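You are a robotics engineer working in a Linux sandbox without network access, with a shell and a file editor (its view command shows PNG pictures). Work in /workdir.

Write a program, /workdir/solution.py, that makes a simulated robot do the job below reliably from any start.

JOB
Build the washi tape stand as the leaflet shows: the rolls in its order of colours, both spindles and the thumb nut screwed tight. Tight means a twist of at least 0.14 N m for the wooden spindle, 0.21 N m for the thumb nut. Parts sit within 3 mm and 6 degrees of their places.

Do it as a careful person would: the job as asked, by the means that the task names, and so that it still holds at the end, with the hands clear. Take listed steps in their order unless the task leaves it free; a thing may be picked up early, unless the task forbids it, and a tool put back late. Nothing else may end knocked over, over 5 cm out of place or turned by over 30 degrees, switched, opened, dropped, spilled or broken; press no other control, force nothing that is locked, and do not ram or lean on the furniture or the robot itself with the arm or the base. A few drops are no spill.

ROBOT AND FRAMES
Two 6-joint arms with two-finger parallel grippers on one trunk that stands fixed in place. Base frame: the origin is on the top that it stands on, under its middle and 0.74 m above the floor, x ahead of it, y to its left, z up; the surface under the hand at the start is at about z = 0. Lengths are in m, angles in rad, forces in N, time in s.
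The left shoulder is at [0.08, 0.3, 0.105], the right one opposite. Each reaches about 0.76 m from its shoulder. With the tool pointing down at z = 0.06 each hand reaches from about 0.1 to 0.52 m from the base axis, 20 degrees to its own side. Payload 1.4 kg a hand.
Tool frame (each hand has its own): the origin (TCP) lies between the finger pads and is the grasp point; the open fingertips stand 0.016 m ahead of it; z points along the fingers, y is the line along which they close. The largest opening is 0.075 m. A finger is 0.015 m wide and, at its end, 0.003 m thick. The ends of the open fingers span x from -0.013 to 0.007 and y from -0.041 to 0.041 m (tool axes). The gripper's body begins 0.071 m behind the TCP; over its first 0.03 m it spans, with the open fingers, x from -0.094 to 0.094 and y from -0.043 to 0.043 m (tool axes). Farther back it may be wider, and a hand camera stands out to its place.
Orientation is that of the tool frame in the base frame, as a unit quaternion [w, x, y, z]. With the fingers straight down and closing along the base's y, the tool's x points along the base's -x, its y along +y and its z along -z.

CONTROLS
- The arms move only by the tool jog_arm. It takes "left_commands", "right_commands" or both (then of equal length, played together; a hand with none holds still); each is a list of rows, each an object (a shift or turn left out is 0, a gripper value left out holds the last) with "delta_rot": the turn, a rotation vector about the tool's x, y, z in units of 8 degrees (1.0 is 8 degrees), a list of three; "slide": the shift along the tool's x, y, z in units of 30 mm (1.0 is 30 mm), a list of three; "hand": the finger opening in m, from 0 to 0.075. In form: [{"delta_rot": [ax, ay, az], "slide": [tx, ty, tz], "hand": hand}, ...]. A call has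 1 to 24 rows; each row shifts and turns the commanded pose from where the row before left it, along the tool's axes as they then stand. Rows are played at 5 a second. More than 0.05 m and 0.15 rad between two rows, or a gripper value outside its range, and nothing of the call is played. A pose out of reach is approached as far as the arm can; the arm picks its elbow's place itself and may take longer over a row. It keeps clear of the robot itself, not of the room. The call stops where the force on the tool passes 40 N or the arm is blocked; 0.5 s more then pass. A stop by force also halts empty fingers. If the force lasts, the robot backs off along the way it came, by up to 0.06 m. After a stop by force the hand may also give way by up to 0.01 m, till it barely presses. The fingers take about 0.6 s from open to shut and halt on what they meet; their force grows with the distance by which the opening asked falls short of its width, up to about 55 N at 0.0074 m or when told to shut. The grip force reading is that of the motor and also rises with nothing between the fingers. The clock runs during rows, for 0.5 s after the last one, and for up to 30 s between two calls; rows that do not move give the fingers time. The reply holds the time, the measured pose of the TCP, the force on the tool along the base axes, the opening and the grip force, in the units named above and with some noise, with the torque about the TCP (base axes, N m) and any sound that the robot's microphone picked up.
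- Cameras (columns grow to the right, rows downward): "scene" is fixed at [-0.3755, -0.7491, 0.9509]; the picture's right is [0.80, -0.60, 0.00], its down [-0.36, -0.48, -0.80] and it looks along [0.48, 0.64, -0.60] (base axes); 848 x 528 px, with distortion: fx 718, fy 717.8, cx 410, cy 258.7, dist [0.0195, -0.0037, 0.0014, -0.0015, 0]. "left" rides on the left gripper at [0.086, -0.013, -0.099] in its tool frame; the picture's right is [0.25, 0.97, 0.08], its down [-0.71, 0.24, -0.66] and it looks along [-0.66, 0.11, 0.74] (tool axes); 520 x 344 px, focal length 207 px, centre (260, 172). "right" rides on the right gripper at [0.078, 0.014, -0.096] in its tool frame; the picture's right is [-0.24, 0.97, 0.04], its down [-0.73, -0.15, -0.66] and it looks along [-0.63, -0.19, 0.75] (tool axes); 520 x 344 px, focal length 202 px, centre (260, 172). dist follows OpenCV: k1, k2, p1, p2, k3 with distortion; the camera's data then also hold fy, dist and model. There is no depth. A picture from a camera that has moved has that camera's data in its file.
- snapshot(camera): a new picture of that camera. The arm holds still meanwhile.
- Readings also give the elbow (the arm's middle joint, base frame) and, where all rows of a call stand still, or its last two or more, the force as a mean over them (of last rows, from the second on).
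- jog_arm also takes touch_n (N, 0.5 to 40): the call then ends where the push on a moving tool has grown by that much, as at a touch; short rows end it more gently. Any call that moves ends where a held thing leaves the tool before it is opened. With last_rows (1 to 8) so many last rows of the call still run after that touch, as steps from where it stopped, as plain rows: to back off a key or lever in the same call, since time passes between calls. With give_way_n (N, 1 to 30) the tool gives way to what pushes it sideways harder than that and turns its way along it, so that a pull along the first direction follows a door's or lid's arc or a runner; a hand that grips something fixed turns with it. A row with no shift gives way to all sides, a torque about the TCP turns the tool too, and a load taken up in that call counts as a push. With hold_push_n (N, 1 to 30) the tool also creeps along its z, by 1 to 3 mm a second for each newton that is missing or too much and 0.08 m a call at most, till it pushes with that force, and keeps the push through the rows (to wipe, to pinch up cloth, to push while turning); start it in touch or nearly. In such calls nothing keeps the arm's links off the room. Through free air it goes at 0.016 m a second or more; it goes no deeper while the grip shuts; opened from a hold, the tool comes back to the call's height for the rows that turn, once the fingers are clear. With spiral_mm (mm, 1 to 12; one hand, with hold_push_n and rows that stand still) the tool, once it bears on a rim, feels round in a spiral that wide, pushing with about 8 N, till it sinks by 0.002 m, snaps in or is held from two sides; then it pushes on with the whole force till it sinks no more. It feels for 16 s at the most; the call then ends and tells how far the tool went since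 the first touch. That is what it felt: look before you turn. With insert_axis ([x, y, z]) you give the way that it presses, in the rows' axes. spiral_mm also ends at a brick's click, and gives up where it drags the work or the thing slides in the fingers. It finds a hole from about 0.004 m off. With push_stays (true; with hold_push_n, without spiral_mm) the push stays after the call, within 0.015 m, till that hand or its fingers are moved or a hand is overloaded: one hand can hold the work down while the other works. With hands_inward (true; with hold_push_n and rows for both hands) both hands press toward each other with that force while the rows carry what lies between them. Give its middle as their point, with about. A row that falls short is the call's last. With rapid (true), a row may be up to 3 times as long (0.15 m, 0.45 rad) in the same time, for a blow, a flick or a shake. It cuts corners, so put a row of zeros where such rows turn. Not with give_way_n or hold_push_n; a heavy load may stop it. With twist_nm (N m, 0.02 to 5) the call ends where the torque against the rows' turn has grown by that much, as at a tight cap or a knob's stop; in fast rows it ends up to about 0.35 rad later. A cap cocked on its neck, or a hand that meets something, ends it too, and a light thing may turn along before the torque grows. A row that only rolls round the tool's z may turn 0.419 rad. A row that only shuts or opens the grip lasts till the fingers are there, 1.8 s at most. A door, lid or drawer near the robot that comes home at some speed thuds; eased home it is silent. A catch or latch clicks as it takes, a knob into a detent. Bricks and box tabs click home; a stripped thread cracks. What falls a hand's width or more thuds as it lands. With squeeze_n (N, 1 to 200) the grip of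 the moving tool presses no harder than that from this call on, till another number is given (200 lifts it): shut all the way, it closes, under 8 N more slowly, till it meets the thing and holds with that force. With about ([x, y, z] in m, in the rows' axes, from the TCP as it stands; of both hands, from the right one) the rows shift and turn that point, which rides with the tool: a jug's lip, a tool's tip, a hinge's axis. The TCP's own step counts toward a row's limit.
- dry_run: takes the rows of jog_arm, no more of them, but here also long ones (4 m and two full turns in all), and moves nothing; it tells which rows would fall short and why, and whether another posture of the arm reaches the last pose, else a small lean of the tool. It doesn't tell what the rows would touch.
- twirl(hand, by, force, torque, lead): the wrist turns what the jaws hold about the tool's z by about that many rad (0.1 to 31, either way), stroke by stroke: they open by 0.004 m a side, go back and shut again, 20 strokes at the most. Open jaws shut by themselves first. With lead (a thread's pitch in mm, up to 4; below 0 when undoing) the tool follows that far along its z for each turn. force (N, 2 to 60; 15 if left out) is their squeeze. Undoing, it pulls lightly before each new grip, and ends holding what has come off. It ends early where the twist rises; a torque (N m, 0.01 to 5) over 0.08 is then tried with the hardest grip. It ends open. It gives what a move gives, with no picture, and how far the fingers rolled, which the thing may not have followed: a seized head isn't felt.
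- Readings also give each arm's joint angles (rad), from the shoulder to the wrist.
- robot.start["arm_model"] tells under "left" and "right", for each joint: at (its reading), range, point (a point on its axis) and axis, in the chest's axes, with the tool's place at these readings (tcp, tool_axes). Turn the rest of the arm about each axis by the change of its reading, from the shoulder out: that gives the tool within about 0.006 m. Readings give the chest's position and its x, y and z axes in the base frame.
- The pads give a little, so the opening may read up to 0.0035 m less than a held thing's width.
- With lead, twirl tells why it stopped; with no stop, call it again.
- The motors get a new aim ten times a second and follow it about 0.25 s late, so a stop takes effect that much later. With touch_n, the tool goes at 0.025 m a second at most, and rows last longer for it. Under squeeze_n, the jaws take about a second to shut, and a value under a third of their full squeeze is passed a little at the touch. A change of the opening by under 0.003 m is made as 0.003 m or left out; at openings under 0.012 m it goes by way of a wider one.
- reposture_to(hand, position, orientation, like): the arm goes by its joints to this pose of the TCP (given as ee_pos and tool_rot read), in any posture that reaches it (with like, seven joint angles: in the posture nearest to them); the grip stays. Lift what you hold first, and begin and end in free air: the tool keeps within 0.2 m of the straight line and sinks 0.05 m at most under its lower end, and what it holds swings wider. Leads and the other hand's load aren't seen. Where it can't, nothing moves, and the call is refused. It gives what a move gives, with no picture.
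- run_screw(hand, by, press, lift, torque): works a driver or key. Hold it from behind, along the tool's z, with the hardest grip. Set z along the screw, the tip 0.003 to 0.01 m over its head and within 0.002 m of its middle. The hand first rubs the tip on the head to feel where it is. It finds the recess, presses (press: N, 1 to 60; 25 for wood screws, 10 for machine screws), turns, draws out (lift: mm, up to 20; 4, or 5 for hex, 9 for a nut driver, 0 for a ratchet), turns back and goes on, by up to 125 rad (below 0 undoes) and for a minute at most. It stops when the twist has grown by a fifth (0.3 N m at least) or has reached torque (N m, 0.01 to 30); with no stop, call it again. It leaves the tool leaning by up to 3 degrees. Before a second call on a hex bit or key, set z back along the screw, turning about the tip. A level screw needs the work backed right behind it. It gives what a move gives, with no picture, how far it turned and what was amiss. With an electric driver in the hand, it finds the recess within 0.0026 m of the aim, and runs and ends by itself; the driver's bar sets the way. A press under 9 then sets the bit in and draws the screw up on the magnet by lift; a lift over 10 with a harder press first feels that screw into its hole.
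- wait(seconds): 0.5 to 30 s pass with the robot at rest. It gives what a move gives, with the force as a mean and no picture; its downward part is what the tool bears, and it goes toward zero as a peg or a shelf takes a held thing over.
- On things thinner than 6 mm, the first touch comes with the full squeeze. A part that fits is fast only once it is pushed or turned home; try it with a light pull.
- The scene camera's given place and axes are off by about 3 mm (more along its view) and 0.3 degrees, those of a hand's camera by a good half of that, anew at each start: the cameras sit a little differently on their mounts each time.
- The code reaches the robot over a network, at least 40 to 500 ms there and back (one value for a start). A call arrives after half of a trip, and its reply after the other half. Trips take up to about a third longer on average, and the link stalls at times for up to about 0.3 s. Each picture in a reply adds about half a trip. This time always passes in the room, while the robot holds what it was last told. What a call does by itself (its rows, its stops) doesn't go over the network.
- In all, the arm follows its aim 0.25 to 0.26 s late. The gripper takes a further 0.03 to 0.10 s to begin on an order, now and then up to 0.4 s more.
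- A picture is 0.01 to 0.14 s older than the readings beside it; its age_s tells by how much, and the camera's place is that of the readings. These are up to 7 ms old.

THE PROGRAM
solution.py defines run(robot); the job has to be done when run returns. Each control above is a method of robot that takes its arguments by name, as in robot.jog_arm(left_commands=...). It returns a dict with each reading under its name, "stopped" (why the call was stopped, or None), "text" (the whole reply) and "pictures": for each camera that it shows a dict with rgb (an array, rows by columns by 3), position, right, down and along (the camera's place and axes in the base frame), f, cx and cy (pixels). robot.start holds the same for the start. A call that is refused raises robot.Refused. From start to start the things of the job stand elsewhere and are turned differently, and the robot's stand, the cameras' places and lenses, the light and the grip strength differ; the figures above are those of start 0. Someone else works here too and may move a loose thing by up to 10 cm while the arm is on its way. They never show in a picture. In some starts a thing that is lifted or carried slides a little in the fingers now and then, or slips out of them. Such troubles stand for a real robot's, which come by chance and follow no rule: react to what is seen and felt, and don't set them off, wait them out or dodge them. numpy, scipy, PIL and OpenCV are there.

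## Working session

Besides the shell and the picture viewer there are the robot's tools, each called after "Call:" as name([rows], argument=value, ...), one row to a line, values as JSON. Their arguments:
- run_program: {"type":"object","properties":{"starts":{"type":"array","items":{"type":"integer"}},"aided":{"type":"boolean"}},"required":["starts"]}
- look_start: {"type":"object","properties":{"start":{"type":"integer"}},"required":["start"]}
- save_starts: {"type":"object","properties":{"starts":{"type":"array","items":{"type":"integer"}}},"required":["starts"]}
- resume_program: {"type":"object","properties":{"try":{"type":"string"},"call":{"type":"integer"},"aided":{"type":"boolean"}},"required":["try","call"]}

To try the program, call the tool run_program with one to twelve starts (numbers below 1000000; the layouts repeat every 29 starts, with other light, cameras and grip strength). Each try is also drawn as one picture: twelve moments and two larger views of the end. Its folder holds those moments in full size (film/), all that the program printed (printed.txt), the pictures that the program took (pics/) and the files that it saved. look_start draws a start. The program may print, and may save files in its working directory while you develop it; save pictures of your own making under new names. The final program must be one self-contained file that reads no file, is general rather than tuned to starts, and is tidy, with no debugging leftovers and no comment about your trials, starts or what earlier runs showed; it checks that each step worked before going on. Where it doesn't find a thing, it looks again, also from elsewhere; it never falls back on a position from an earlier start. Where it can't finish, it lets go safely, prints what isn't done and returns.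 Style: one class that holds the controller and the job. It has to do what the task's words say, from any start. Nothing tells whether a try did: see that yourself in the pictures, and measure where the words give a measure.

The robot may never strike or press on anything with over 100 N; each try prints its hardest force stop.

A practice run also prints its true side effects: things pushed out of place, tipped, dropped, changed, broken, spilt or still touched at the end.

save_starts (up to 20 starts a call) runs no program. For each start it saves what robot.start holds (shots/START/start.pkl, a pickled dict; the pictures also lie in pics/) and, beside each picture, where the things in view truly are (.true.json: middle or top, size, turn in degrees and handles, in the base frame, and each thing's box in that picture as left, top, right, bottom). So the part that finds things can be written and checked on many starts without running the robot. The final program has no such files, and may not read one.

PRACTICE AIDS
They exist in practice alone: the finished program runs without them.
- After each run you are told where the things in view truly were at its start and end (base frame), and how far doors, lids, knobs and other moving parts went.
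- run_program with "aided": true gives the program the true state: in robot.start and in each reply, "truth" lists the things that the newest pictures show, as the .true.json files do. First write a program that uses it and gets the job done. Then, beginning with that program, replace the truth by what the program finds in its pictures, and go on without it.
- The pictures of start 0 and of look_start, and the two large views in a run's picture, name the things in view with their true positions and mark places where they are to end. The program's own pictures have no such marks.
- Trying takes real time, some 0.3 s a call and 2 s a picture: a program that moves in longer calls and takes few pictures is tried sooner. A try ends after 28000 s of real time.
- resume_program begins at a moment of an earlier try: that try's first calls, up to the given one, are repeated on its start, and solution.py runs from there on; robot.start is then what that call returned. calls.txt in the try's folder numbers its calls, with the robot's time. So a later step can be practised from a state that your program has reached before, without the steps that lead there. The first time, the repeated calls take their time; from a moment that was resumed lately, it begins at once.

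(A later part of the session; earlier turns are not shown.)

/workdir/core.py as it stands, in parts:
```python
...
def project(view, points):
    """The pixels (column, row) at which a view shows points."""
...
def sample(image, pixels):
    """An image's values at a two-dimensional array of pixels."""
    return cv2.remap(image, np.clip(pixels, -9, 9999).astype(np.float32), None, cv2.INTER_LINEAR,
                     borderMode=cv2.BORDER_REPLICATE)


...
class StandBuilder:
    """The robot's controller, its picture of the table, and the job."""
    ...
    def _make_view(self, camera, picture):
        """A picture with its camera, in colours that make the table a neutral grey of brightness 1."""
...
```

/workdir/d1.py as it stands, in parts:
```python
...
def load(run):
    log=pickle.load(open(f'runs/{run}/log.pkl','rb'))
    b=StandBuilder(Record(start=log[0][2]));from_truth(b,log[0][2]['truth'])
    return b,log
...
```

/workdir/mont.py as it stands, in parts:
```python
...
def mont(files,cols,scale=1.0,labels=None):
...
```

```bash
cd /workdir && cat src/b_ctrl.py
```

```text
class StandBuilder:
    """The robot's controller, its picture of the table, and the job."""

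    def __init__(self, robot):
        self.robot = robot
        self.arms = {name: self._make_arm(name, k) for k, name in enumerate(("left", "right"))}
        self.left, self.right = self.arms.values()
        self.scene_slot = slice(2 * len(ARM_SPREAD), 2 * len(ARM_SPREAD) + 6)
        self.parts = []
        self.base = self._make_part("base", "base", None)
        self.rolls = {colour: self._make_part(f"{colour} roll", "roll", colour)
                      for layer in ROLL_LAYERS for colour in layer}
        self.bar = self._make_part("keeper bar", "bar", "wood")
        self.spindles = [self._make_part(f"spindle {k}", "spindle", "wood") for k in (1, 2)]
        self.tube = self._make_part("brass tube", "tube", "brass")
        self.nut = self._make_part("thumb nut", "nut", "brass")
        self.errors = np.zeros(self.scene_slot.stop)
        self.covariance = np.zeros((self.parts[-1].slot.stop,) * 2)
        self._doubt_calibration()
        self.table_colour = {}
        self.fixtures = [solid(0, 0.6, 0.056)] + [body for arm in self.arms.values() for body in (
            solid(0, 0.13, 0.038, at=arm.origin[:2]), solid(0, 0.022, 0, (0.036, 0.1), arm.origin[:2]))]
        self.wall = 0.5
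        self._read(robot.start)

    def _make_arm(self, name, index):
        """An arm's geometry, taken from the robot's model, and its changing state."""
        model = self.robot.start["arm_model"][name]
        joints = [0, 1, 3, 4, 5, 6]
        chest = np.array(self.robot.start["chest position"])
        q, points = np.array(model["at"])[joints], np.array(model["point"])[joints] + chest
        side = 1 if name == "left" else -1
        links = np.diff(points, axis=0) @ about("z", -side * q[0])
        pitch = q[1] + q[2] + q[3]
        arm = Record(name=name, side=side, limits=np.array(model["range"])[joints],
                     origin=np.array([*points[0, :2], points[1, 2]]), shoulder=links[0, 0], upper=length(links[1]),
                     fore=length(links[2]), crook=q[1] + q[2] - np.arctan2(links[2, 0], links[2, 2]),
                     wrist=links[3] @ [np.sin(pitch), 0, np.cos(pitch)], tool=np.zeros(3),
                     slot=slice(index * len(ARM_SPREAD), (index + 1) * len(ARM_SPREAD)),
                     q=q, aim=None, moves=np.zeros(6), lag=JOINT_LAG, play=0.0, gap=FULL_OPENING, force=np.zeros(3), held=None)
        wrist, axes = self._forward(arm, q)[:2]
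        arm.tool = (model["tcp"] + chest - wrist) @ axes
        return arm

    def _make_part(self, name, kind, colour):
        """A part's pose (p, R) is given in the frame of its carrier: an arm, the base, or None for the table."""
        first = self.scene_slot.stop + 6 * len(self.parts)
        part = Record(name=name, kind=kind, colour=colour, shape=SHAPES[kind], slot=slice(first, first + 6),
                      p=None, R=np.eye(3), carrier=None)
        self.parts.append(part)
        return part

    # ---------------------------------------------------------------- kinematics

    @staticmethod
    def _forward(arm, q):
        """The tool's pose as the robot reads it, and each joint's point and axis, for joint angles q."""
        turret = about("z", -arm.side * q[..., 0])
        points = [arm.origin + 0 * turret[..., 0], arm.origin + arm.shoulder * turret[..., 0]]
        pitch = q[..., 1] + q[..., 2] + q[..., 3]
        for link, angle in ((arm.upper, q[..., 1]), (arm.fore, q[..., 1] + q[..., 2] - arm.crook), (arm.wrist, pitch)):
            points.append(points[-1] + link * (turret @ about("y", angle))[..., 2])
        pitched = turret @ about("y", pitch - np.pi)
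        leaned = pitched @ about("x", arm.side * (q[..., 4] - np.pi / 2))
        R = leaned @ about("z", arm.side * q[..., 5]) @ TOOL_DOWN
        axes = [-arm.side * turret[..., 2], *[turret[..., 1]] * 3, arm.side * pitched[..., 0], arm.side * leaned[..., 2]]
        return points[-1] + R @ arm.tool, R, np.stack(points + points[-1:], -2), np.stack(axes, -2)

    @staticmethod
    def _inverse(arm, p, R):
        """The joint angles for a tool pose as the robot reads it. Out of reach, the elbow is beyond its range."""
        wrist = p - R @ arm.tool - arm.origin
        azimuth = heading(wrist)
        local = about("z", -azimuth) @ R @ TOOL_DOWN
        pitch = np.pi + np.arctan2(local[..., 0, 2], local[..., 2, 2])
        lean = np.arcsin(np.clip(-local[..., 1, 2], -1, 1))
        roll = np.arctan2(local[..., 1, 0], local[..., 1, 1])
        out = length(wrist[..., :2]) - arm.shoulder - arm.wrist * np.sin(pitch)
        up = wrist[..., 2] - arm.wrist * np.cos(pitch)
        bend = np.arccos(np.clip((out ** 2 + up ** 2 - arm.upper ** 2 - arm.fore ** 2) / (2 * arm.upper * arm.fore),
                                 -1, 1))
        shoulder = np.arctan2(out, up) - np.arctan2(arm.fore * np.sin(bend), arm.upper + arm.fore * np.cos(bend))
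        elbow = np.where(bend > 0.05, bend + arm.crook, -1.0)
        return np.stack([-arm.side * azimuth, shoulder, elbow, pitch - shoulder - elbow,
                         np.pi / 2 + arm.side * lean, arm.side * roll], -1)

    @staticmethod
    def _leeway(arm, q):
        """How far joint angles are from the nearest end of a range; negative beyond it."""
        return np.minimum(q - arm.limits[:, 0], arm.limits[:, 1] - q).min(-1)

    def _gravity_load(self, arm, q):
        """Roughly the torque with which the arm's own weight bends each joint."""
        p, R, points, axes = self._forward(arm, q)
        links = (points[..., 1:4, :] + points[..., 2:5, :]) / 2
        centres = np.concatenate([links, points[..., 5:, :], (p + R @ [-0.045, 0, -0.09])[..., None, :]], -2)
        weights = 9.81 * np.triu(np.tile([1.5, 1.0, 0.5, 0.4, 0.7], (6, 1)), -1)
        levers = weights @ centres - weights.sum(1)[:, None] * points
        return axes[..., 1] * levers[..., 0] - axes[..., 0] * levers[..., 1]

    def _joint_errors(self, arm, q):
        errors = self.errors[arm.slot]
        return errors[OFFSET] + errors[SLACK] + errors[FLEX] * self._gravity_load(arm, q) + np.eye(6)[0] * arm.play

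    def _true_arm(self, arm, q):
        """Like _forward, but where the arm truly is when its joints read q."""
        p, R, points, axes = self._forward(arm, q + self._joint_errors(arm, q))
        stand = self.errors[arm.slot][STAND]
        turn = spin(stand[3:])
        shift = arm.origin + stand[:3] - turn @ arm.origin
        return p @ turn.T + shift, turn @ R, points @ turn.T + shift, axes @ turn.T

    def _tool(self, arm):
        return self._true_arm(arm, arm.q)[:2]

    def _joints_for(self, arm, p, R):
        """What the joints have to read for the tool to be truly at a pose."""
        stand = self.errors[arm.slot][STAND]
        turn = spin(stand[3:])
        q = self._inverse(arm, (p - arm.origin - stand[:3]) @ turn + arm.origin, turn.T @ R)
        return q - self._joint_errors(arm, q - self._joint_errors(arm, q))

    # ---------------------------------------------------------------- the filter

    def _doubt_calibration(self):
        spread = np.concatenate([ARM_SPREAD, ARM_SPREAD, SCENE_SPREAD])
        self._set_doubt(slice(0, len(spread)), np.diag(spread ** 2))

    def _set_doubt(self, slot, covariance):
        self.covariance[slot] = 0
        self.covariance[:, slot] = 0
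        self.covariance[slot, slot] = covariance

    def _add_doubt(self, part, spread):
        self.covariance[part.slot, part.slot] += np.diag(np.square(spread))

    def _is_arm(self, carrier):
        return carrier is self.left or carrier is self.right

    def _frame(self, carrier):
        """The pose of an arm's tool, of a part, or of the table (None)."""
        if carrier is None:
            return np.zeros(3), np.eye(3)
        if self._is_arm(carrier):
            return self._tool(carrier)
        p, R = self._frame(carrier.carrier)
        return p + R @ carrier.p, R @ carrier.R

    def _frame_motion(self, carrier, point):
        """How a point that is fixed in a carrier's frame shifts and turns with the filter's state."""
        if carrier is None:
            return np.zeros((6, len(self.covariance)))
        if not self._is_arm(carrier):
            motion = self._frame_motion(carrier.carrier, point)
            motion[:, carrier.slot] = twists(self._frame(carrier)[0], self._frame(carrier.carrier)[1], point)
            return motion
        points, axes = self._true_arm(carrier, carrier.q)[2:]
        joints = np.vstack([np.cross(axes, point - points).T, axes.T])
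        motion = self._frame_motion(None, point)
        own = motion[:, carrier.slot]
        own[:, OFFSET] = own[:, SLACK] = joints
        own[:, FLEX] = joints * self._gravity_load(carrier, carrier.q)
        own[:, STAND] = twists(carrier.origin, np.eye(3), point)
        return motion

    def _relative_motion(self, view, part, point):
        """How a point of a part (or of the table) moves against a view's camera with the filter's state."""
        motion = self._frame_motion(part, point) - self._frame_motion(view.arm, point)
        own = motion[:, view.arm.slot][:, MOUNT] if view.arm else motion[:, self.scene_slot]
        own -= twists(view.p, view.R, point)
        return motion

    def _place_camera(self, view):
        error = self.errors[view.arm.slot][MOUNT] if view.arm else self.errors[self.scene_slot]
        p, R = self._frame(view.arm)
        view.p = p + R @ (view.mount_p + view.mount_R @ error[:3])
        view.R = R @ view.mount_R @ spin(error[3:])

    def _learn(self, motion, information, pull):
        """The Kalman update for a measurement of `motion @ state`, given in information form."""
        cross = self.covariance @ motion.T
        gain = cross @ np.linalg.inv(np.eye(len(motion)) + information @ motion @ cross)
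        change = gain @ pull
        self.covariance -= gain @ information @ cross.T
        self.covariance = (self.covariance + self.covariance.T) / 2
        self.errors += change[:len(self.errors)]
        for part in self._known_parts():
            part.p = part.p + change[part.slot][:3]
            part.R = spin(change[part.slot][3:]) @ part.R

    def _loosen(self, arm, travel):
        """The slack in the joints is forgotten as the arm moves on."""
        slot = slice(arm.slot.start + SLACK.start, arm.slot.stop)
        kept = np.exp(-travel / 0.05)
        self.errors[slot] *= kept
        self.covariance[slot] *= kept
        self.covariance[:, slot] *= kept
        self.covariance[slot, slot] += np.diag((1 - kept ** 2) * ARM_SPREAD[SLACK] ** 2)

    def _known_parts(self):
        return [part for part in self.parts if part.p is not None]

    def _hand_over(self, part, carrier):
        """Let a part ride with another carrier from now on, at the place where it is."""
        p, R = self._frame(part)
        origin, axes = self._frame(carrier)
        change = np.eye(len(self.covariance))
        change[part.slot] = twists(p, axes, p).T @ (self._frame_motion(part, p) - self._frame_motion(carrier, p))
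        self.covariance = change @ self.covariance @ change.T
        part.p, part.R, part.carrier = (p - origin) @ axes, axes.T @ R, carrier

    @staticmethod
    def _resting_doubt(kind, R, shift, turn):
        """The covariance of a part that rests on the table; a round part's turn about its own axis is left out."""
        round_upright = kind not in ("base", "bar") and abs(R[2, 2]) > 0.7
        return np.diag(np.square([shift, shift, 0.0002, 0.002, 0.002, 0.002 if round_upright else turn]))

    def _rest(self, part, p, R, shift=0.02, turn=0.1):
        """Take a part to rest on the table near a pose."""
        part.p, part.R, part.carrier = p, R, None
        self._set_doubt(part.slot, self._resting_doubt(part.kind, R, shift, turn))

    # ---------------------------------------------------------------- the controls

    def _read(self, reply):
        for name, arm in self.arms.items():
            w, x, y, z = reply[f"{name}_tool_rot"]
            q = self._inverse(arm, np.array(reply[f"{name}_ee_pos"]), Rotation.from_quat([x, y, z, w]).as_matrix())
            self._loosen(arm, np.abs(q - arm.q).max())
            arm.play = np.clip(arm.play + arm.q[0] - q[0], -SHOULDER_PLAY, SHOULDER_PLAY)
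            arm.q, arm.gap = q, reply[f"{name}_finger_gap"]
            arm.force = np.array(reply.get(f"{name}_mean force", reply[f"{name}_wrist_force"]))
        return reply

    def _jog(self, arm, rows, **options):
        """Play rows on one arm; tells why it was stopped, or None."""
        for first in range(0, len(rows), 24):
            reply = self._read(self.robot.jog_arm(**{f"{arm.name}_commands": rows[first:first + 24]}, **options))
            if reply["stopped"]:
                return reply["stopped"]
        return None

    def _follow(self, arm, path, opening=None, pace=0.045, free=True, **options):
        """Go through joint angles, aiming beyond each by as much as the joints' friction will hold them back.

        The rows are steps from the last aim, which is kept track of. Moves through `free` air refine it and the friction.
        """
        last = arm.q
        aims = [arm.q if arm.aim is None else arm.aim]
        for q in path:
            sense = np.sign(q - last) * (np.abs(q - last) > 0.0008)
            aim = np.clip(q + sense * arm.lag, *arm.limits.T)
            p, R = self._forward(arm, np.linspace(aims[-1], aim, 9))[:2]
            turn = length(rotation_vector(R[1:] @ R[:-1].transpose(0, 2, 1))).max()
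            count = int(8 * max(length(np.diff(p, axis=0)).max() / pace, turn / (0.3 if options.get('rapid') else 0.14))) + 1
            aims.extend(np.linspace(aims[-1], aim, count + 1)[1:])
            last = q
        p, R = self._forward(arm, np.array(aims))[:2]
        rows = [{"slide": ((p[k + 1] - p[k]) @ R[k] / 0.03).tolist(),
                 "delta_rot": (rotation_vector(R[k].T @ R[k + 1]) / np.radians(8)).tolist()}
                for k in range(len(aims) - 1)]
        if opening is not None:
            rows[0]["hand"] = float(opening)
        stopped = self._jog(arm, rows, **options)
        arm.aim = aims[-1]
        if stopped:
            arm.aim, arm.moves = None, np.zeros(6)
        elif free:
            miss = np.clip(arm.q - last, -0.03, 0.03) * np.abs(sense)
            arm.moves += np.abs(sense)
            arm.aim = arm.aim + miss * np.maximum(1 / (arm.moves + 0.5), 0.2)
            arm.lag = np.clip(arm.lag - 0.06 * sense * miss * (arm.moves > 2), 0.4 * JOINT_LAG, 2 * JOINT_LAG)
        return stopped
```

```bash
cd /workdir && cat src/c_see.py src/e_move.py
```

```text
    # ---------------------------------------------------------------- seeing

    def _make_view(self, camera, picture):
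        """A picture with its camera, in colours that make the table a neutral grey of brightness 1."""
        arm = self.arms.get(camera)
        p, R = self._forward(arm, arm.q)[:2] if arm else self._frame(None)
        axes = Rotation.from_matrix(np.c_[picture["right"], picture["down"], picture["along"]]).as_matrix()
        view = Record(arm=arm, mount_p=(picture["position"] - p) @ R, mount_R=R.T @ axes, dist=picture.get("dist"),
                      focal=np.array([picture["f"], picture.get("fy", picture["f"])]),
                      centre=np.array([picture["cx"], picture["cy"]]) - 0.5, figures={}, seen={},
                      postures=[(each.q, each.play, each.gap) for each in self.arms.values()],
                      image=cv2.GaussianBlur(picture["rgb"].astype(np.float32), (0, 0), 0.6))
        self._place_camera(view)
        pixels = np.mgrid[0:view.image.shape[1]:6, 0:view.image.shape[0]:6].reshape(2, -1).T
        spots = cast(view, pixels, 0)
        on_table = (np.abs(spots[:, :2] - [0.22, 0.05]) < [0.22, 0.33]).all(1)
        on_table[on_table] = ~self._behind_gripper(view, spots[on_table])
        if on_table.sum() > 400 or camera not in self.table_colour:
            colours = view.image[pixels[:, 1], pixels[:, 0]][on_table if on_table.sum() > 50 else slice(None)]
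            self.table_colour[camera] = np.median(colours[colours.sum(1) >= np.percentile(colours.sum(1), 40)], 0)
        view.image /= self.table_colour[camera]
        view.tints = chroma(view.image)
        return view

    def _snapshot(self, camera):
        return self._make_view(camera, self.robot.snapshot(camera=camera)["pictures"][camera])

    @staticmethod
    def _figure(view, colour):
        """The picture as one channel that is high on things of a colour (None: on dark things)."""
        if colour not in view.figures:
            figure = (view.tints * np.exp(-1j * np.radians(HUES[colour]))).real if colour else -view.image.mean(2)
            view.figures[colour] = np.ascontiguousarray(figure, np.float32)
        return view.figures[colour]

    @staticmethod
    def _behind_gripper(view, points):
        if view.arm is None:
            return np.zeros(len(points), bool)
        rays = (points - view.p) @ view.R @ view.mount_R.T
        steps = np.arange(0.06, 0.2, 0.003)
        way = view.mount_p + unit(rays)[:, None] * steps[:, None]
        return (inside_gripper(way, view.arm.gap, 0.002) & (steps < length(rays)[:, None])).any(1)

    def _outline(self, view, part, p, R):
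        """The edge samples that a view would show of a part at a pose, and which share of the outline they are."""
        edges = part.shape.edges
        facing = np.einsum("nij,nj->ni", edges[:, 2:4], (view.p - p) @ R - edges[:, 0]) > 0
        silhouette = facing[:, 0] != facing[:, 1]
        shown = silhouette | (facing[:, 0] & edges[:, 4].any(1))
        edges, silhouette = edges[shown] @ R.T, silhouette[shown]
        points = edges[:, 0] + p
        pixels = project(view, points)
        stretch = project(view, points + edges[:, 1]) - pixels
        outward = np.where(silhouette[:, None], edges[:, 2] + edges[:, 3], edges[:, 4])
        normals = unit(stretch[:, ::-1] * [1, -1])
        normals *= np.sign(np.sum(normals * (project(view, points + 1e-4 * outward) - pixels), 1))[:, None]
        weights = np.minimum(length(stretch) / 2.5, 1)
        free = in_frame(view, pixels) & ((points - view.p) @ view.R[:, 2] > 0.03)
        free[free] = ~self._behind_gripper(view, points[free])
        steps = np.r_[0.0015:0.02:0.0015, 0.02:0.16:0.004]
        margins = np.minimum(0.1 * steps - 0.0006, 0.001)
        rays = unit(view.p - points)
        for other in self._known_parts() + [part] * (part.p is None):
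            origin, axes = (p, R) if other is part else self._frame(other)
            near = free & (length(np.cross(origin + axes @ other.shape.middle - points, rays)) < other.shape.size + 0.002)
            if near.any():
                way = (points[near, None] + rays[near, None] * steps[:, None] - origin) @ axes
                free[near] = (distance_to(other.shape.solids, way) > (-0.0004 if other is part else margins)).all(1)
        return Record(points=points[free], pixels=pixels[free], normals=normals[free], weights=weights[free],
                      silhouette=silhouette[free], share=weights[free].sum() / (weights.sum() + 1e-9))

    @staticmethod
    def _best_shift(figure, outline, covariance):
        """The shift in the picture, within its covariance, that puts most of an outline on edges."""
        reach = int(min(3 * np.sqrt(np.linalg.eigvalsh(covariance)[1]), 45))
        if reach < 2:
            return np.zeros(2)
        shifts = np.mgrid[-reach:reach + 1, -reach:reach + 1].reshape(2, -1).T
        oddness = np.sum(shifts @ np.linalg.inv(covariance + np.eye(2)) * shifts, 1)
        shifts, oddness = shifts[oddness < 10], oddness[oddness < 10]
        every = len(outline.pixels) // 70 + 1
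        pixels, normals = outline.pixels[::every] + shifts[:, None], outline.normals[::every]
        drops = sample(figure, pixels - normals) - sample(figure, pixels + normals)
        merit = np.tanh(np.maximum(drops, 0) / 0.15) @ outline.weights[::every] / outline.weights[::every].sum()
        return shifts[np.argmax(merit - 0.01 * oddness)]

    @staticmethod
    def _find_edges(figure, outline, reach):
        """For each sample of an outline, how far along its normal the figure drops most, and by how much."""
        offsets = np.arange(-reach - 1.25, reach + 1.3, 0.5)
        profile = sample(figure, outline.pixels[:, None] + outline.normals[:, None] * offsets[:, None])
        drops, offsets = profile[:, :-3] - profile[:, 3:], offsets[:-3] + 0.75
        peaks = (drops[:, 1:-1] >= drops[:, :-2]) & (drops[:, 1:-1] > drops[:, 2:])
        merit = peaks * drops[:, 1:-1] * np.exp(-0.7 * (offsets[1:-1] / reach) ** 2)
        best, rows = merit.argmax(1) + 1, np.arange(len(drops))
        before, top, after = drops[rows, best - 1], drops[rows, best], drops[rows, best + 1]
        between = np.clip(0.25 * (after - before) / np.maximum(2 * top - before - after, 1e-6), -0.25, 0.25)
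        return offsets[best] + between, np.where(merit.max(1) > 0, top, 0)

    def _fit(self, view, part, p, R, doubt):
        """Fit a part's outline to a view, from a pose that is known with the covariance `doubt`.

        Gives None if too little of the part is in sight. Else it gives the fitted pose, the share of the outline that
        lies on edges of the part's colour (score), and the measurement in information form.
        """
        figure = self._figure(view, part.colour)
        outline = self._outline(view, part, p, R)
        if outline.share < 0.25 or outline.weights.sum() < 10:
            return None
        centre = pixel_motion(view, outline.points.mean(0, keepdims=True), p)[0]
        spread = centre @ doubt @ centre.T
        change = doubt @ centre.T @ np.linalg.solve(spread + 0.1 * np.eye(2), self._best_shift(figure, outline, spread))
        for reach in (3.0, 2.0, 1.5):
            outline = self._outline(view, part, p + change[:3], spin(change[3:]) @ R)
            if outline.weights.sum() < 8:
                return None
            offsets, drops = self._find_edges(figure, outline, reach)
            found = drops > max(0.035, 0.25 * np.median(drops))
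            slopes = np.einsum("ni,nij->nj", outline.normals, pixel_motion(view, outline.points, p + change[:3]))
            targets = offsets + slopes @ change
            # Three more unknowns take up what all edges may have in common: a small shift, and a swelling.
            slopes = np.c_[slopes, 0.15 * outline.normals, np.full(len(slopes), 0.25)]
            misfit = offsets
            for _ in range(3):
                weights = outline.weights * found / (1 + (misfit / (0.3 * reach)) ** 2) / 0.35 ** 2
                full, pulls = slopes.T * weights @ slopes, slopes.T @ (weights * targets)
                common = np.linalg.inv(full[6:, 6:] + np.eye(3))
                information = full[:6, :6] - full[:6, 6:] @ common @ full[6:, :6]
                pull = pulls[:6] - full[:6, 6:] @ common @ pulls[6:]
                change = doubt @ np.linalg.solve(np.eye(6) + information @ doubt, pull)
                shared = common @ (pulls[6:] - full[6:, :6] @ change)
                misfit = targets - slopes @ np.r_[change, np.clip(shared, -2.5, 2.5)]
        good = found & (np.abs(misfit) < 0.8)
        score = outline.weights @ good / outline.weights.sum()
        if not good.any() or not self._has_colour(view, part, (outline.pixels - 1.5 * outline.normals)[good]):
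            score = 0.0
        return Record(p=p + change[:3], R=spin(change[3:]) @ R, score=score, share=outline.share,
                      support=outline.weights @ good, information=information, pull=pull)

    @staticmethod
    def _has_colour(view, part, pixels):
        colours = sample(view.image, pixels[None])[0]
        tints = chroma(colours)
        saturation = np.median(np.abs(tints) / (colours.max(1) + 0.05))
        if part.colour is None:
            return saturation < 0.2
        low, high = {"wood": (0.12, 0.55), "brass": (0.2, 1.0)}.get(part.colour, (0.1, 1.0))
        tolerance = 22 if part.colour in ("green", "teal", "blue", "purple", "brass") else 14
        return hue_error(tints.mean(), part.colour) < tolerance and low < saturation < high

    def _track(self, view, part):
        """Look for a part where it should be, and learn from it. Tells True, False, or None if it is out of sight."""
        p, R = self._frame(part)
        motion = self._relative_motion(view, part, p)
        fit = self._fit(view, part, p, R, motion @ self.covariance @ motion.T)
        view.seen[part.name] = None if fit is None else bool(fit.score > 0.6)
        if view.seen[part.name]:
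            self._learn(motion, fit.information, fit.pull)
            self._place_camera(view)
        return view.seen[part.name]

    def _study(self, view, last=()):
        """Track the known parts in a view: the nearest ones first, and those whose place is in question last."""
        in_sight = []
        for part in self._known_parts():
            p = self._frame(part)[0]
            if in_frame(view, project(view, p), -40) and length(p - view.p) / view.focal[0] < 0.003:
                in_sight.append((any(part is other for other in last), length(p - view.p), len(in_sight), part))
        for *_, part in sorted(in_sight):
            self._track(view, part)
        return view

    # ---------------------------------------------------------------- moving

    def _clearance(self, arm, q, gap, spare=(), load=None):
        """For rows of joint angles, how far the gripper and its load keep from the table and from everything else."""
        balls = gripper_hull(gap, arm.side)
        if load:
            points = load.shape.edges[::len(load.shape.edges) // 60 | 1, 0] @ load.R.T + load.p
            balls = np.r_[balls, np.c_[points, np.zeros(len(points))]]
        p, R = self._true_arm(arm, q)[:2]
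        points, radii = p[:, None] + balls[:, :3] @ R.transpose(0, 2, 1), balls[:, 3]
        nearest = (self.wall - points[..., 0]) * np.cos(0.47) + points[..., 2] * np.sin(0.47)
        near = points[..., 0] < 0.17
        nearest[near] = np.minimum(nearest[near], distance_to(self.fixtures, points[near]))
        for part in self._known_parts():
            if part is not load and not any(part is other for other in spare):
                origin, axes = self._frame(part)
                near = length(points - origin - axes @ part.shape.middle) < part.shape.size + radii + 0.025
                nearest[near] = np.minimum(nearest[near], distance_to(part.shape.solids, (points[near] - origin) @ axes))
        return (points[..., 2] - radii).min(1), np.minimum((nearest - radii).min(1), 0.025)

    def _raised(self, arm, q, rise):
        """A posture above another, with the tool leaning outward where the wrist can bend no farther."""
        p, R = self._forward(arm, q)[:2]
        radial = (p - arm.origin) * [1, 1, 0]
        inward = unit(radial) * np.clip(4 * (length(radial) - 0.25), -0.3, 1)
        return np.clip(self._inverse(arm, p + rise * (UP - inward), R), *(arm.limits + [0.03, -0.03]).T) if rise else q

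    def _route(self, arm, start, goal, gap):
        """The lowest way between two postures that keeps clear of things, and by how much it does."""
        ends = self._forward(arm, np.array([start, goal]))[0]
        best = None
        rises = (0, 0.03, 0.07, 0.12, 0.18)
        for up, down in sorted(((a, b) for a in rises for b in rises), key=sum):
            path = [start, self._raised(arm, start, up), self._raised(arm, goal, down), goal]
            way = np.concatenate([np.linspace(a, b, int(np.abs(b - a) @ [16, 16, 12, 8, 8, 4]) + 2)[1:]
                                  for a, b in zip(path, path[1:])])
            wanted = np.minimum(0.2 * length(self._forward(arm, way)[0][:, None] - ends).min(1) - 0.001, 0.02)
            margin = (np.minimum(*self._clearance(arm, way, gap, load=arm.held)) - wanted).min()
            if best is None or margin > best[1] + 0.002:
                best = [q for q, last in zip(path[1:], path) if q is not last], margin
            if best[1] > -0.002:
                break
        return best

    def _travel(self, arm, goal, opening=None):
        gap = arm.gap if opening is None else max(opening, arm.gap)
        return self._follow(arm, self._route(arm, arm.q, goal, gap)[0], opening)

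    def _glide(self, arm, p, R, **options):
        """Take the tool to a pose along a straight line."""
        start, axes = self._tool(arm)
        turn = rotation_vector(R @ axes.T)
        shares = np.linspace(0, 1, int(length(p - start) / 0.015) + 2)[1:]
        return self._follow(arm, [self._joints_for(arm, start + share * (p - start), spin(share * turn) @ axes)
                                  for share in shares], **options)

    def _nudge(self, arm, point, shift, tolerance=(0.0003, 0.0008, 0.0003), **options):
        """Shift a point that rides with the tool a little, sideways, up and outward each by one joint alone.

        Every move has some scatter, but a joint that need not move stays put by its friction. Tells whether any had to.
        """
        points, axes = self._true_arm(arm, arm.q)[2:]
        joints = [0, 1, 3]
        effects = np.cross(axes, point - points)[joints]
        turns = np.linalg.solve(effects.T, shift)
        q = arm.q.copy()
        q[joints] += turns * (np.abs(turns) * length(effects) > tolerance)
        if (q == arm.q).all():
            return False
        self._follow(arm, [q], **options)
        return True

    def _grip(self, arm, opening, **options):
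        return self._jog(arm, [{"hand": float(opening)}], **options)

    # ---------------------------------------------------------------- grasping

    @staticmethod
    def _holds(part, tilts):
        """A part's poses in the tool frame when it is pinched with the tool tilted against its axis."""
        R = (about("y", np.array(tilts)) @ TOOL_DOWN).transpose(0, 2, 1)
        return PINCH - GRIPS[part.kind].height * R[..., 2], R

    def _reaches(self, arm, part, holds, p, R, rises):
        """How an arm can have a part at a pose, and at some heights above it.

        For each hold and each turn about the part's own axis it gives the tool's pose and a cost, which is infinite
        where the arm cannot reach or would run into something.
        """
        turns = about("z", np.linspace(0, 2 * np.pi, 2 if part.kind == "bar" else 24, endpoint=False))
        tool_R = R @ turns @ holds[1].transpose(0, 2, 1)[:, None]
        tool_p = p - (tool_R @ holds[0][:, None, :, None])[..., 0]
        q = self._joints_for(arm, tool_p + np.array(rises)[:, None, None, None] * UP, tool_R)
        leeway = self._leeway(arm, q).min(0)
        cost = np.full(leeway.shape, np.inf)
        ok = (leeway > 0.03) & (tool_R[..., 2, 2] < -0.3) & (np.abs(tool_R[..., 2, 1]) < 0.14)
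        if ok.any():
            floor, room = self._clearance(arm, q[0][ok], GRIPS[part.kind].width + 0.014, spare=[part])
            cost[ok] = (np.where((floor > -0.001) & (room > 0.001), 0, np.inf) + 0.004 / (np.abs(room) + 0.001)
                        + 0.02 / leeway[ok] + 4 * (1 + tool_R[ok][:, 2, 2]) + 0.1 * np.abs(q[0][ok][:, 5]))
        return Record(p=tool_p, R=tool_R, cost=cost)

    def _tool_for(self, arm, p, R, like):
        """The tool pose that puts the held part at a pose, turned about the part's axis to be nearest to `like`."""
        part = arm.held
        x = R.T @ like @ part.R[:, 0]
        turn = np.round(heading(x) / np.pi) * np.pi if part.kind == "bar" else heading(x)
        tool_R = R @ about("z", turn) @ part.R.T
        return p - tool_R @ part.p, tool_R

    def _seize(self, arm, part):
        """Shut the jaws on a part. Tells whether they hold it; if so, they have centred it between them."""
        grip = GRIPS[part.kind]
        self._grip(arm, 0, squeeze_n=grip.squeeze)
        if not -0.006 < arm.gap - grip.width < 0.002:
            return False
        arm.held = part
        self._hand_over(part, arm)
        self._add_doubt(part, [0.0005, 0.005, 0.0005, 0.05, 0.01, 0.05])
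        self._centre_in_jaws(part)
        return True

    def _centre_in_jaws(self, part):
        lever = GRIPS[part.kind].height * part.R[:, 2]
        lines = [part.R[:, 2], part.R[:, 0]][:2 if part.kind == "bar" else 1]
        across = np.eye(3)[1]
        slopes = np.array([np.r_[across, np.cross(lever, across)]] + [np.r_[0, 0, 0, np.cross(line, across)] for line in lines])
        errors = np.array([part.p + lever] + lines)[:, 1]
        weights = np.array([0.0003, 0.006, 0.006][:len(errors)]) ** -2
        self._learn(slopes @ np.eye(len(self.covariance))[part.slot], np.diag(weights), -weights * errors)

    def _let_go(self, arm, carrier=None):
        part, arm.held = arm.held, None
        self._hand_over(part, carrier)
        self._grip(arm, GRIPS[part.kind].width + 0.012)
```

```bash
cd /workdir && cat dev.py build.py o.sh sh.py; cat solution.py
```

```text
"""Development harness: logging proxy, truth initialisation, checkpoints."""
import sys,pickle,time,os,traceback
sys.path.insert(0,'/workdir')
from core import *
import core
np.set_printoptions(precision=2,suppress=True,linewidth=220)
class Proxy:
    def __init__(s,robot):
        s._r=robot;s.start=dict(robot.start);s.Refused=robot.Refused
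        if 'arm_model' not in s.start: s.start['arm_model']=pickle.load(open('/workdir/shots/0/start.pkl','rb'))['arm_model']
        s.log=[('start',{},s.start)];s.last=s.start;s.truth=s.start.get('truth');s.base=0
    def __getattr__(s,name):
        def f(**k):
            r=getattr(s._r,name)(**k);s.log.append((name,k,r))
            if 'time' in r: s.last=r
            if r.get('truth'): s.truth=r['truth']
            return r
        return f
    @property
    def n(s): return s.base+len(s.log)-1
def from_truth(b,T):
    sp=iter(b.spindles)
    for t in T:
        n=t['name'];c=np.array(t['centre']);R=about('z',np.radians(t['yaw']))
        part={'base':b.base,'tube':b.tube,'bar':b.bar,'nut':b.nut}.get(n.split()[-1]) or (b.rolls[n.split()[0]] if 'roll' in n else None)
        if part: b._rest(part,c*[1,1,0],R,0.0005,0.01)
        if 'spindle' in n:
            R=R@about('y',np.pi/2);b._rest(next(sp),np.array([c[0],c[1],0.014])-R[:,2]*0.0365,R,0.001,0.02)
def checkpoint(b,tag):
    r=b.robot;b.robot=None
    pickle.dump((r.n,b),open(f'ck_{r.n}_{tag}.pkl','wb'));b.robot=r
    print('## checkpoint',r.n,tag,'t',r.last['time'],flush=True)
def restore(robot,path):
    n,b=pickle.load(open(path,'rb'));b.robot=robot;robot.base=n
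    return b
def harness(robot,main,keep_pics=True):
    so=sys.stdout;sys.stdout=open('out.txt','w',buffering=1)
    r=Proxy(robot)
    try: main(r)
    except Exception:
        traceback.print_exc(file=sys.stdout);print(traceback.format_exc()[-600:],file=so)
    pickle.dump(r.log,open('log.pkl','wb'))
    sys.stdout=so
def show(b,arm,tag=''):
    r=b.robot.last;h=arm.name
    print(tag,'#',b.robot.n,'t',r['time'],r['stopped'],'tcp',b._tool(arm)[0]*1e3,'F',r[h+'_wrist_force'],'M',r[h+'_moment'],'gap',r[h+'_finger_gap'],r[h+'_finger_force'],flush=True)
def view_pose(b,arm,az,r,z,tilt,roll=0):
    p=arm.origin*[1,1,0]+[r*np.cos(az),r*np.sin(az),z]
    return np.clip(b._inverse(arm,p,about('z',az)@about('y',-tilt)@about('z',roll)@TOOL_DOWN),*(arm.limits+[.03,-.03]).T)
def look(b,arm,tag=''):
    v=b._study(b._snapshot(arm.name),[arm.held] if arm.held else [])
    print('  look',tag,'#',b.robot.n,sum(x==True for x in v.seen.values()),'missed',[n for n,x in v.seen.items() if x==False],
       ('held',v.seen.get(arm.held.name),arm.held.p*1e3,arm.held.R[:,2]*57.3,'sd',np.sqrt(np.diag(b.covariance)[arm.held.slot])*1e3) if arm.held else '')
    return v
def boot(r):
    b=StandBuilder(r);from_truth(b,r.start['truth'])
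    b._study(b._make_view('left',r.start['pictures']['left']))
    b._follow(b.right,[view_pose(b,b.right,-0.5,0.25,0.25,0.6)])
    for az,roll in ((0,0.6),(-0.5,-0.6),(-0.9,0.0),(-0.4,1.3)):
        b._travel(b.left,view_pose(b,b.left,az,0.27,0.19,0.3,roll));look(b,b.left)
    return b
def best(reach):
    i=np.unravel_index(np.argmin(reach.cost),reach.cost.shape);print('  best',i,reach.cost[i]);return reach.p[i],reach.R[i]
def pick(b,arm,part,tilt,rise=0.05):
    p,R=best(b._reaches(arm,part,b._holds(part,[tilt]),*b._frame(part),(0,rise)))
    off=p-b._frame(part)[0]
    b._travel(arm,b._joints_for(arm,p+rise*UP,R),GRIPS[part.kind].width+0.014);look(b,arm)
    b._glide(arm,b._frame(part)[0]+off+0.003*UP,R);look(b,arm)
    for k in range(4):
        p=b._frame(part)[0]+off;e=(b._tool(arm)[0]-p);print('  err',e@R*1e3)
        if not b._nudge(arm,b._tool(arm)[0],-e,0.0007): break
    ok=b._seize(arm,part);show(b,arm,'seized %s'%ok)
    b._glide(arm,p+rise*UP,R);look(b,arm)
def put(b,arm,p,R,like,tol=0.0006,n=5,tag=''):
    for k in range(n):
        b._glide(arm,*b._tool_for(arm,p,R,like))
        P,A=b._frame(arm.held);e=P-p
        print('  put',tag,'#',b.robot.n,'err',e*1e3,'tilt',A[:2,2]*57.3,'F',arm.force)
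        if length(e[:2])<tol: break
def tr(r,name):
    for t in r.truth or []:
        if name in t['name']: print('  truth',t['name'],t['centre'],t['yaw'],t['tilt'],t['foot_top_z'])

def settle(b,arm,goal,n=8):
    for k in range(n):
        P=b._frame(arm.held)[0]
        if not b._nudge(arm,P,goal-P): break
    return k
def spots(b,n=8):
    G=np.mgrid[0.16:0.40:0.02,-0.06:0.42:0.02].reshape(2,-1).T;G=np.c_[G,np.full(len(G),0.007)]
    d=np.min([distance_to(p.shape.solids,(G-b._frame(p)[0])@b._frame(p)[1]) for p in b._known_parts() if p.carrier is None],0)
    out=[]
    for i in np.argsort(-d):
        if d[i]>0.03 and all(length(G[i]-o)>0.05 for o in out): out.append(G[i])
    return [o*[1,1,0] for o in out[:n]]
def stand_up(b,arm,r):
    tilts=np.radians([-65,-60,-55,-50,-45,45,50,55,60,65]);opts=[]
    for part in b.spindles:
        holds=b._holds(part,tilts);pk=b._reaches(arm,part,holds,*b._frame(part),(0,0.035))
        for s in spots(b):
            c=pk.cost.min(1)+b._reaches(arm,part,holds,s,np.eye(3),(0,0.035)).cost.min(1)
            opts.append((c.min(),len(opts),part,tilts[c.argmin()],s))
    c,_,part,tilt,s=min(opts);print('stand up',c,part.name,np.degrees(tilt),s)
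    pick(b,arm,part,tilt,0.035)
    p,R=best(b._reaches(arm,part,(part.p[None],part.R[None]),s,np.eye(3),(0,0.035)))
    b._travel(arm,b._joints_for(arm,p+0.02*UP,R));look(b,arm)
    put(b,arm,s+0.004*UP,np.eye(3),R,n=1);look(b,arm);tr(r,'spindle')
    b._glide(arm,*b._tool_for(arm,s-0.002*UP,np.eye(3),R),free=False);print(b._frame(part)[0]*1e3,arm.force)
    b._let_go(arm);b._glide(arm,b._tool(arm)[0]-0.02*R[:,2]+0.035*UP,R)
    b._rest(part,part.p*[1,1,0],np.eye(3),0.002);look(b,arm);tr(r,'spindle');print(part.p*1e3)
    return part
def stroke_plan(b,arm,part,P):
    tilts=np.array([0,-0.12,0.12,-0.25,0.25,-0.4,0.4]);holds=b._holds(part,tilts)
    reach=b._reaches(arm,part,holds,P,np.eye(3),(0,0.012))
    opts=[]
    for t,ok in enumerate(np.isfinite(reach.cost)):
        for first in range(24):
            n=np.argmin(np.r_[np.roll(ok,-first),False]);opts.append((n-8*abs(tilts[t]),n,first,t))
    _,n,first,t=max(opts);print('stroke',n,first,tilts[t])
    return holds[0][t],holds[1][t],np.radians(15*(first+n-1)),np.radians(15*first)
def arc(b,arm,P,hp,hR,a0,a1,step=0.13):
    R=about('z',np.linspace(a0,a1,int(abs(a1-a0)/step)+2)[1:])@hR.T
    return list(b._joints_for(arm,P-R@hp,R))
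import glob,sys
src=''.join(open(f).read() for f in sorted(glob.glob('/workdir/src/*.py')))
open('/workdir/core.py','w').write(src)
#!/bin/bash
# compact print of out.txt
for d in runs/$1*; do echo "== $d"; sed -E 's/ +/ /g; s/\[ /[/g; s/ \]/]/g; s/np\.[a-z0-9]+//g; s/ roll//g' $d/out.txt | grep -E "${2:-.}" | tail -n ${3:-200} | cut -c1-${4:-200}; done
import sys,glob,os
from mont import *
# usage: sh.py run first last cols scale [gamma]
run=glob.glob('runs/'+sys.argv[1]+'*')[0] if not os.path.isdir('runs/'+sys.argv[1]) else 'runs/'+sys.argv[1]
fs=sorted(glob.glob(run+'/pics/*.png'),key=lambda f:int(os.path.basename(f).split('_')[0]))
fs=fs[int(sys.argv[2]):int(sys.argv[3]) or None]
g=float(sys.argv[6]) if len(sys.argv)>6 else 1
ims=[(255*(cv2.resize(cv2.imread(f),(520,344),interpolation=cv2.INTER_AREA)/255.)**g).astype(np.uint8) for f in fs]
cv2.imwrite('tmp/m1.jpg',mont(ims,int(sys.argv[4]),float(sys.argv[5]),[os.path.basename(f)[:-4] for f in fs]))
import sys,glob; sys.path.insert(0,'/workdir')
from dev import *
def main(r):
    b=restore(r,glob.glob(f'/workdir/runs/014_start8/ck_*seated.pkl')[0]);arm=b.left;part=b.nut;b._read(r.start)
    def T(): return [(x['centre'],x['yaw']) for x in r.truth if 'nut' in x['name'] or 'base' in x['name']]
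    P=b._frame(part)[0];hp,hR,a0,a1=stroke_plan(b,arm,part,P)
    def ang(): return (a0+a1)/2+wrap(heading((b._tool(arm)[1]@hR)[:,0])-(a0+a1)/2)
    def rep(tag,a):
        l=r.last;b._snapshot('left');print(tag,'short %.3f'%(ang()-a),arm.force,l['left_moment'][2],arm.gap,l['left_finger_force'],T(),[x[:60] for x in l['text'].split('\n') if not x.startswith(('left','right','chest','time'))])
    b._grip(arm,0.04);a=a0-0.5
    b._follow(arm,arc(b,arm,P,hp,hR,ang(),a,0.27),rapid=True)
    b._grip(arm,0,squeeze_n=200);rep('grip',a)
    for k in range(8):
        b._follow(arm,arc(b,arm,P,hp,hR,a,a-0.025),free=False);a-=0.025;rep('step',a)
    for k in range(8):
        b._follow(arm,arc(b,arm,P-0.014*UP,hp,hR,a,a-0.04),free=False);a-=0.04;rep('press',a)
    b._follow(arm,arc(b,arm,P-0.014*UP,hp,hR,a,a-0.6,0.05),free=False);a-=0.6;rep('long',a)
    b._grip(arm,0.04);b._follow(arm,arc(b,arm,P,hp,hR,a,a+0.01));b._grip(arm,0,squeeze_n=200)
    p,R=b._tool(arm)
    b._glide(arm,p+0.03*UP,R,free=False);b._read(r.wait(seconds=1));rep('lift',a)
    R=about('z',0.0)@R
    b._glide(arm,p+[-0.07,0,0.03],R,free=False,pace=0.01);b._glide(arm,p+[-0.07,0,0.0],R,free=False,pace=0.01);rep('moved',a)
    b._grip(arm,0.05);b._glide(arm,p+[-0.07,0,0.04],R)
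def run(robot): harness(robot,main)
```

View /workdir/start0/pics/000_scene.png

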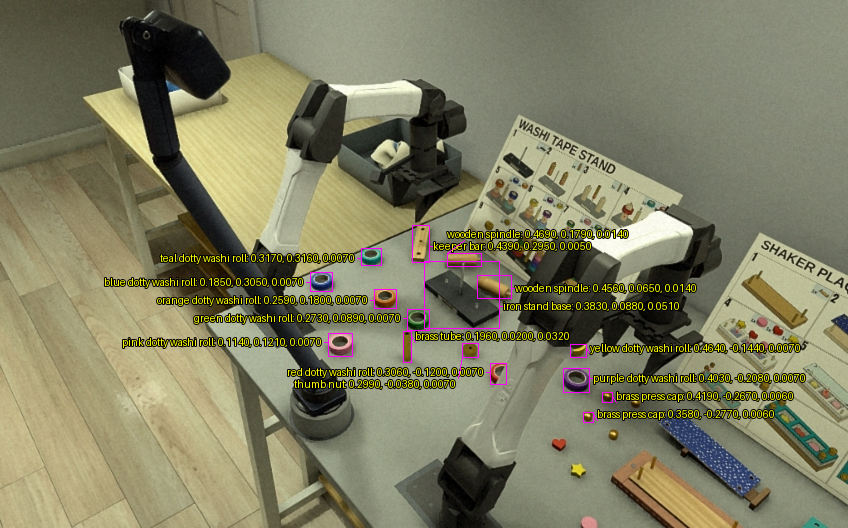

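View /workdir/start0/pics/000_left.png

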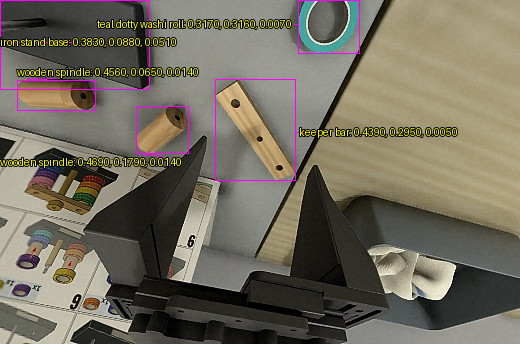

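```bash
cd /workdir && cat mont.py tr.py d1.py; ls runs; cat plot.py | head -40
```

```text
import cv2,numpy as np,sys
def mont(files,cols,scale=1.0,labels=None):
    ims=[cv2.imread(f) if isinstance(f,str) else f for f in files]
    ims=[cv2.resize(i,None,fx=scale,fy=scale,interpolation=cv2.INTER_AREA if scale<1 else cv2.INTER_CUBIC) for i in ims]
    h=max(i.shape[0] for i in ims);w=max(i.shape[1] for i in ims)
    rows=(len(ims)+cols-1)//cols
    o=np.zeros((rows*h,cols*w,3),np.uint8)
    for k,i in enumerate(ims):
        i=i.copy()
        if labels: cv2.putText(i,str(labels[k]),(4,16),0,0.55,(0,255,255),2)
        o[k//cols*h:k//cols*h+i.shape[0],k%cols*w:k%cols*w+i.shape[1]]=i
    return o
import json,pickle,numpy as np
def truth(i):
    out=[]
    for j in [i%29,i%29+29,i%29+58]:
      for c in ['scene','left','right']:
        try: d=json.load(open(f'shots/{j}/pics/000_{c}.true.json'))['things']
        except FileNotFoundError: continue
        for t in d:
            if not any(o['name']==t['name'] and np.linalg.norm(np.subtract(o['centre'][:2],t['centre'][:2]))<0.005 for o in out): out.append(t)
    return out
import sys,pickle,time
from core import *
import core
from mont import mont
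np.set_printoptions(precision=2,suppress=True,linewidth=200)
def from_truth(b,T):
    z0=[t for t in T if 'base' in t['name']][0]['foot_top_z'][0];sp=iter(b.spindles)
    for t in T:
        n=t['name'];c=np.array(t['centre']);R=about('z',np.radians(t['yaw']))
        part={'base':b.base,'tube':b.tube,'bar':b.bar,'nut':b.nut}.get(n.split()[-1]) or (b.rolls[n.split()[0]] if 'roll' in n else None)
        if part: b._rest(part,c*[1,1,0],R,0.0005,0.01)
        if 'spindle' in n:
            R=R@about('y',np.pi/2);b._rest(next(sp),np.array([c[0],c[1],0.014])-R[:,2]*0.0365,R,0.001,0.02)
def draw(b,v,sc=2.5):
    im=cv2.resize((np.clip(v.image[...,::-1]*160,0,255)).astype(np.uint8),None,fx=sc,fy=sc,interpolation=cv2.INTER_CUBIC)
    for part in b._known_parts():
        o=b._outline(v,part,*b._frame(part))
        col={True:(0,255,0),False:(0,0,255),None:(255,0,0)}[v.seen.get(part.name)]
        for q in o.pixels: cv2.circle(im,tuple(((q+0.5)*sc).astype(int)),0 if v.seen.get(part.name) else 1,col)
    return im
def load(run):
    log=pickle.load(open(f'runs/{run}/log.pkl','rb'))
    b=StandBuilder(Record(start=log[0][2]));from_truth(b,log[0][2]['truth'])
    return b,log
def passes(b,log,n=2,out=None):
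  for ps in range(n):
    V=[]
    b._doubt_calibration()
    if ps: b.covariance[:66,:66]*=0.1
    for k,(n_,a,r) in enumerate(log):
        if 'time' in r: b._read(r)
        for c,p in r['pictures'].items():
            if c=='right': continue
            v=b._study(b._make_view(c,p));v.k=k;V.append(v)
            if out is not None and ps==n-1: out.append(draw(b,v,1.8))
  return V
if __name__=='__main__':
    b,log=load(sys.argv[1]);ims=[];t=time.time()
    V=passes(b,log,2,ims);print(time.time()-t,len(V))
    print([(v.k,sum(x==True for x in v.seen.values()),[n for n,x in v.seen.items() if x==False]) for v in V])
    print((b.errors[:30]*1e3).reshape(-1,6));print(b.left.tool,b.right.tool,b.left.wrist,b.left.crook)
    cv2.imwrite('tmp/m1.jpg',mont([ims[int(i)] for i in sys.argv[2:]],2))
002_start1
004_start0
005_start13
005_start4
005_start6
006_start33
007_start4
008_start4
008_start6
008_start8
009_start6
010_start8
011_start6
011_start8
012_start4
013_start4
014_start4
014_start8
015_start8
import numpy as np,cv2
def plot(series,w=660,h=230,title=''):
    im=np.full((h,w,3),255,np.uint8);lo=min(np.min(s) for s in series);hi=max(np.max(s) for s in series)
    for s,c in zip(series,[(0,0,255),(255,0,0),(0,140,0),(0,0,0),(200,0,200),(0,160,200)]):
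        P=np.c_[np.linspace(5,w-5,len(s)),h-5-(np.array(s)-lo)/(hi-lo+1e-9)*(h-10)].astype(np.int32)
        cv2.polylines(im,[P],False,c,1,cv2.LINE_AA)
        for p in P: cv2.circle(im,tuple(p),1,c,-1)
    cv2.putText(im,f'{title} {lo:.2f}..{hi:.2f}',(4,14),0,0.45,(0,0,0),1);cv2.rectangle(im,(0,0),(w-1,h-1),(0,0,0))
    return im
```

```bash
cd /workdir && export OMP_NUM_THREADS=1 OPENBLAS_NUM_THREADS=1 && cat > g1.py <<'E'
from core import *
import pickle,sys
from mont import mont
ims=[]
for i in range(int(sys.argv[1]),int(sys.argv[2])):
    s=pickle.load(open(f'shots/{i}/start.pkl','rb'));b=StandBuilder(Record(start=s));v=b._make_view('scene',s['pictures']['scene'])
    X,Y=np.mgrid[0.7:-0.1:-0.003,0.75:-0.45:-0.003]
    im=sample(v.image,project(v,np.stack([X,Y,0*X-0.005],-1)));im=np.clip(im[...,::-1]*150,0,255).astype(np.uint8).copy()
    for a in b.arms.values(): cv2.circle(im,(int((0.75-a.origin[1])/0.003),int((0.7-a.origin[0])/0.003)),int(0.38/0.003),(0,255,255))
    ims.append(im)
cv2.imwrite('tmp/m1.jpg',mont(ims,4,1,list(range(int(sys.argv[1]),int(sys.argv[2])))))
E
python3 g1.py 0 16; cp tmp/m1.jpg tmp/m2.jpg; python3 g1.py 16 32
```

```text
(no output)
```

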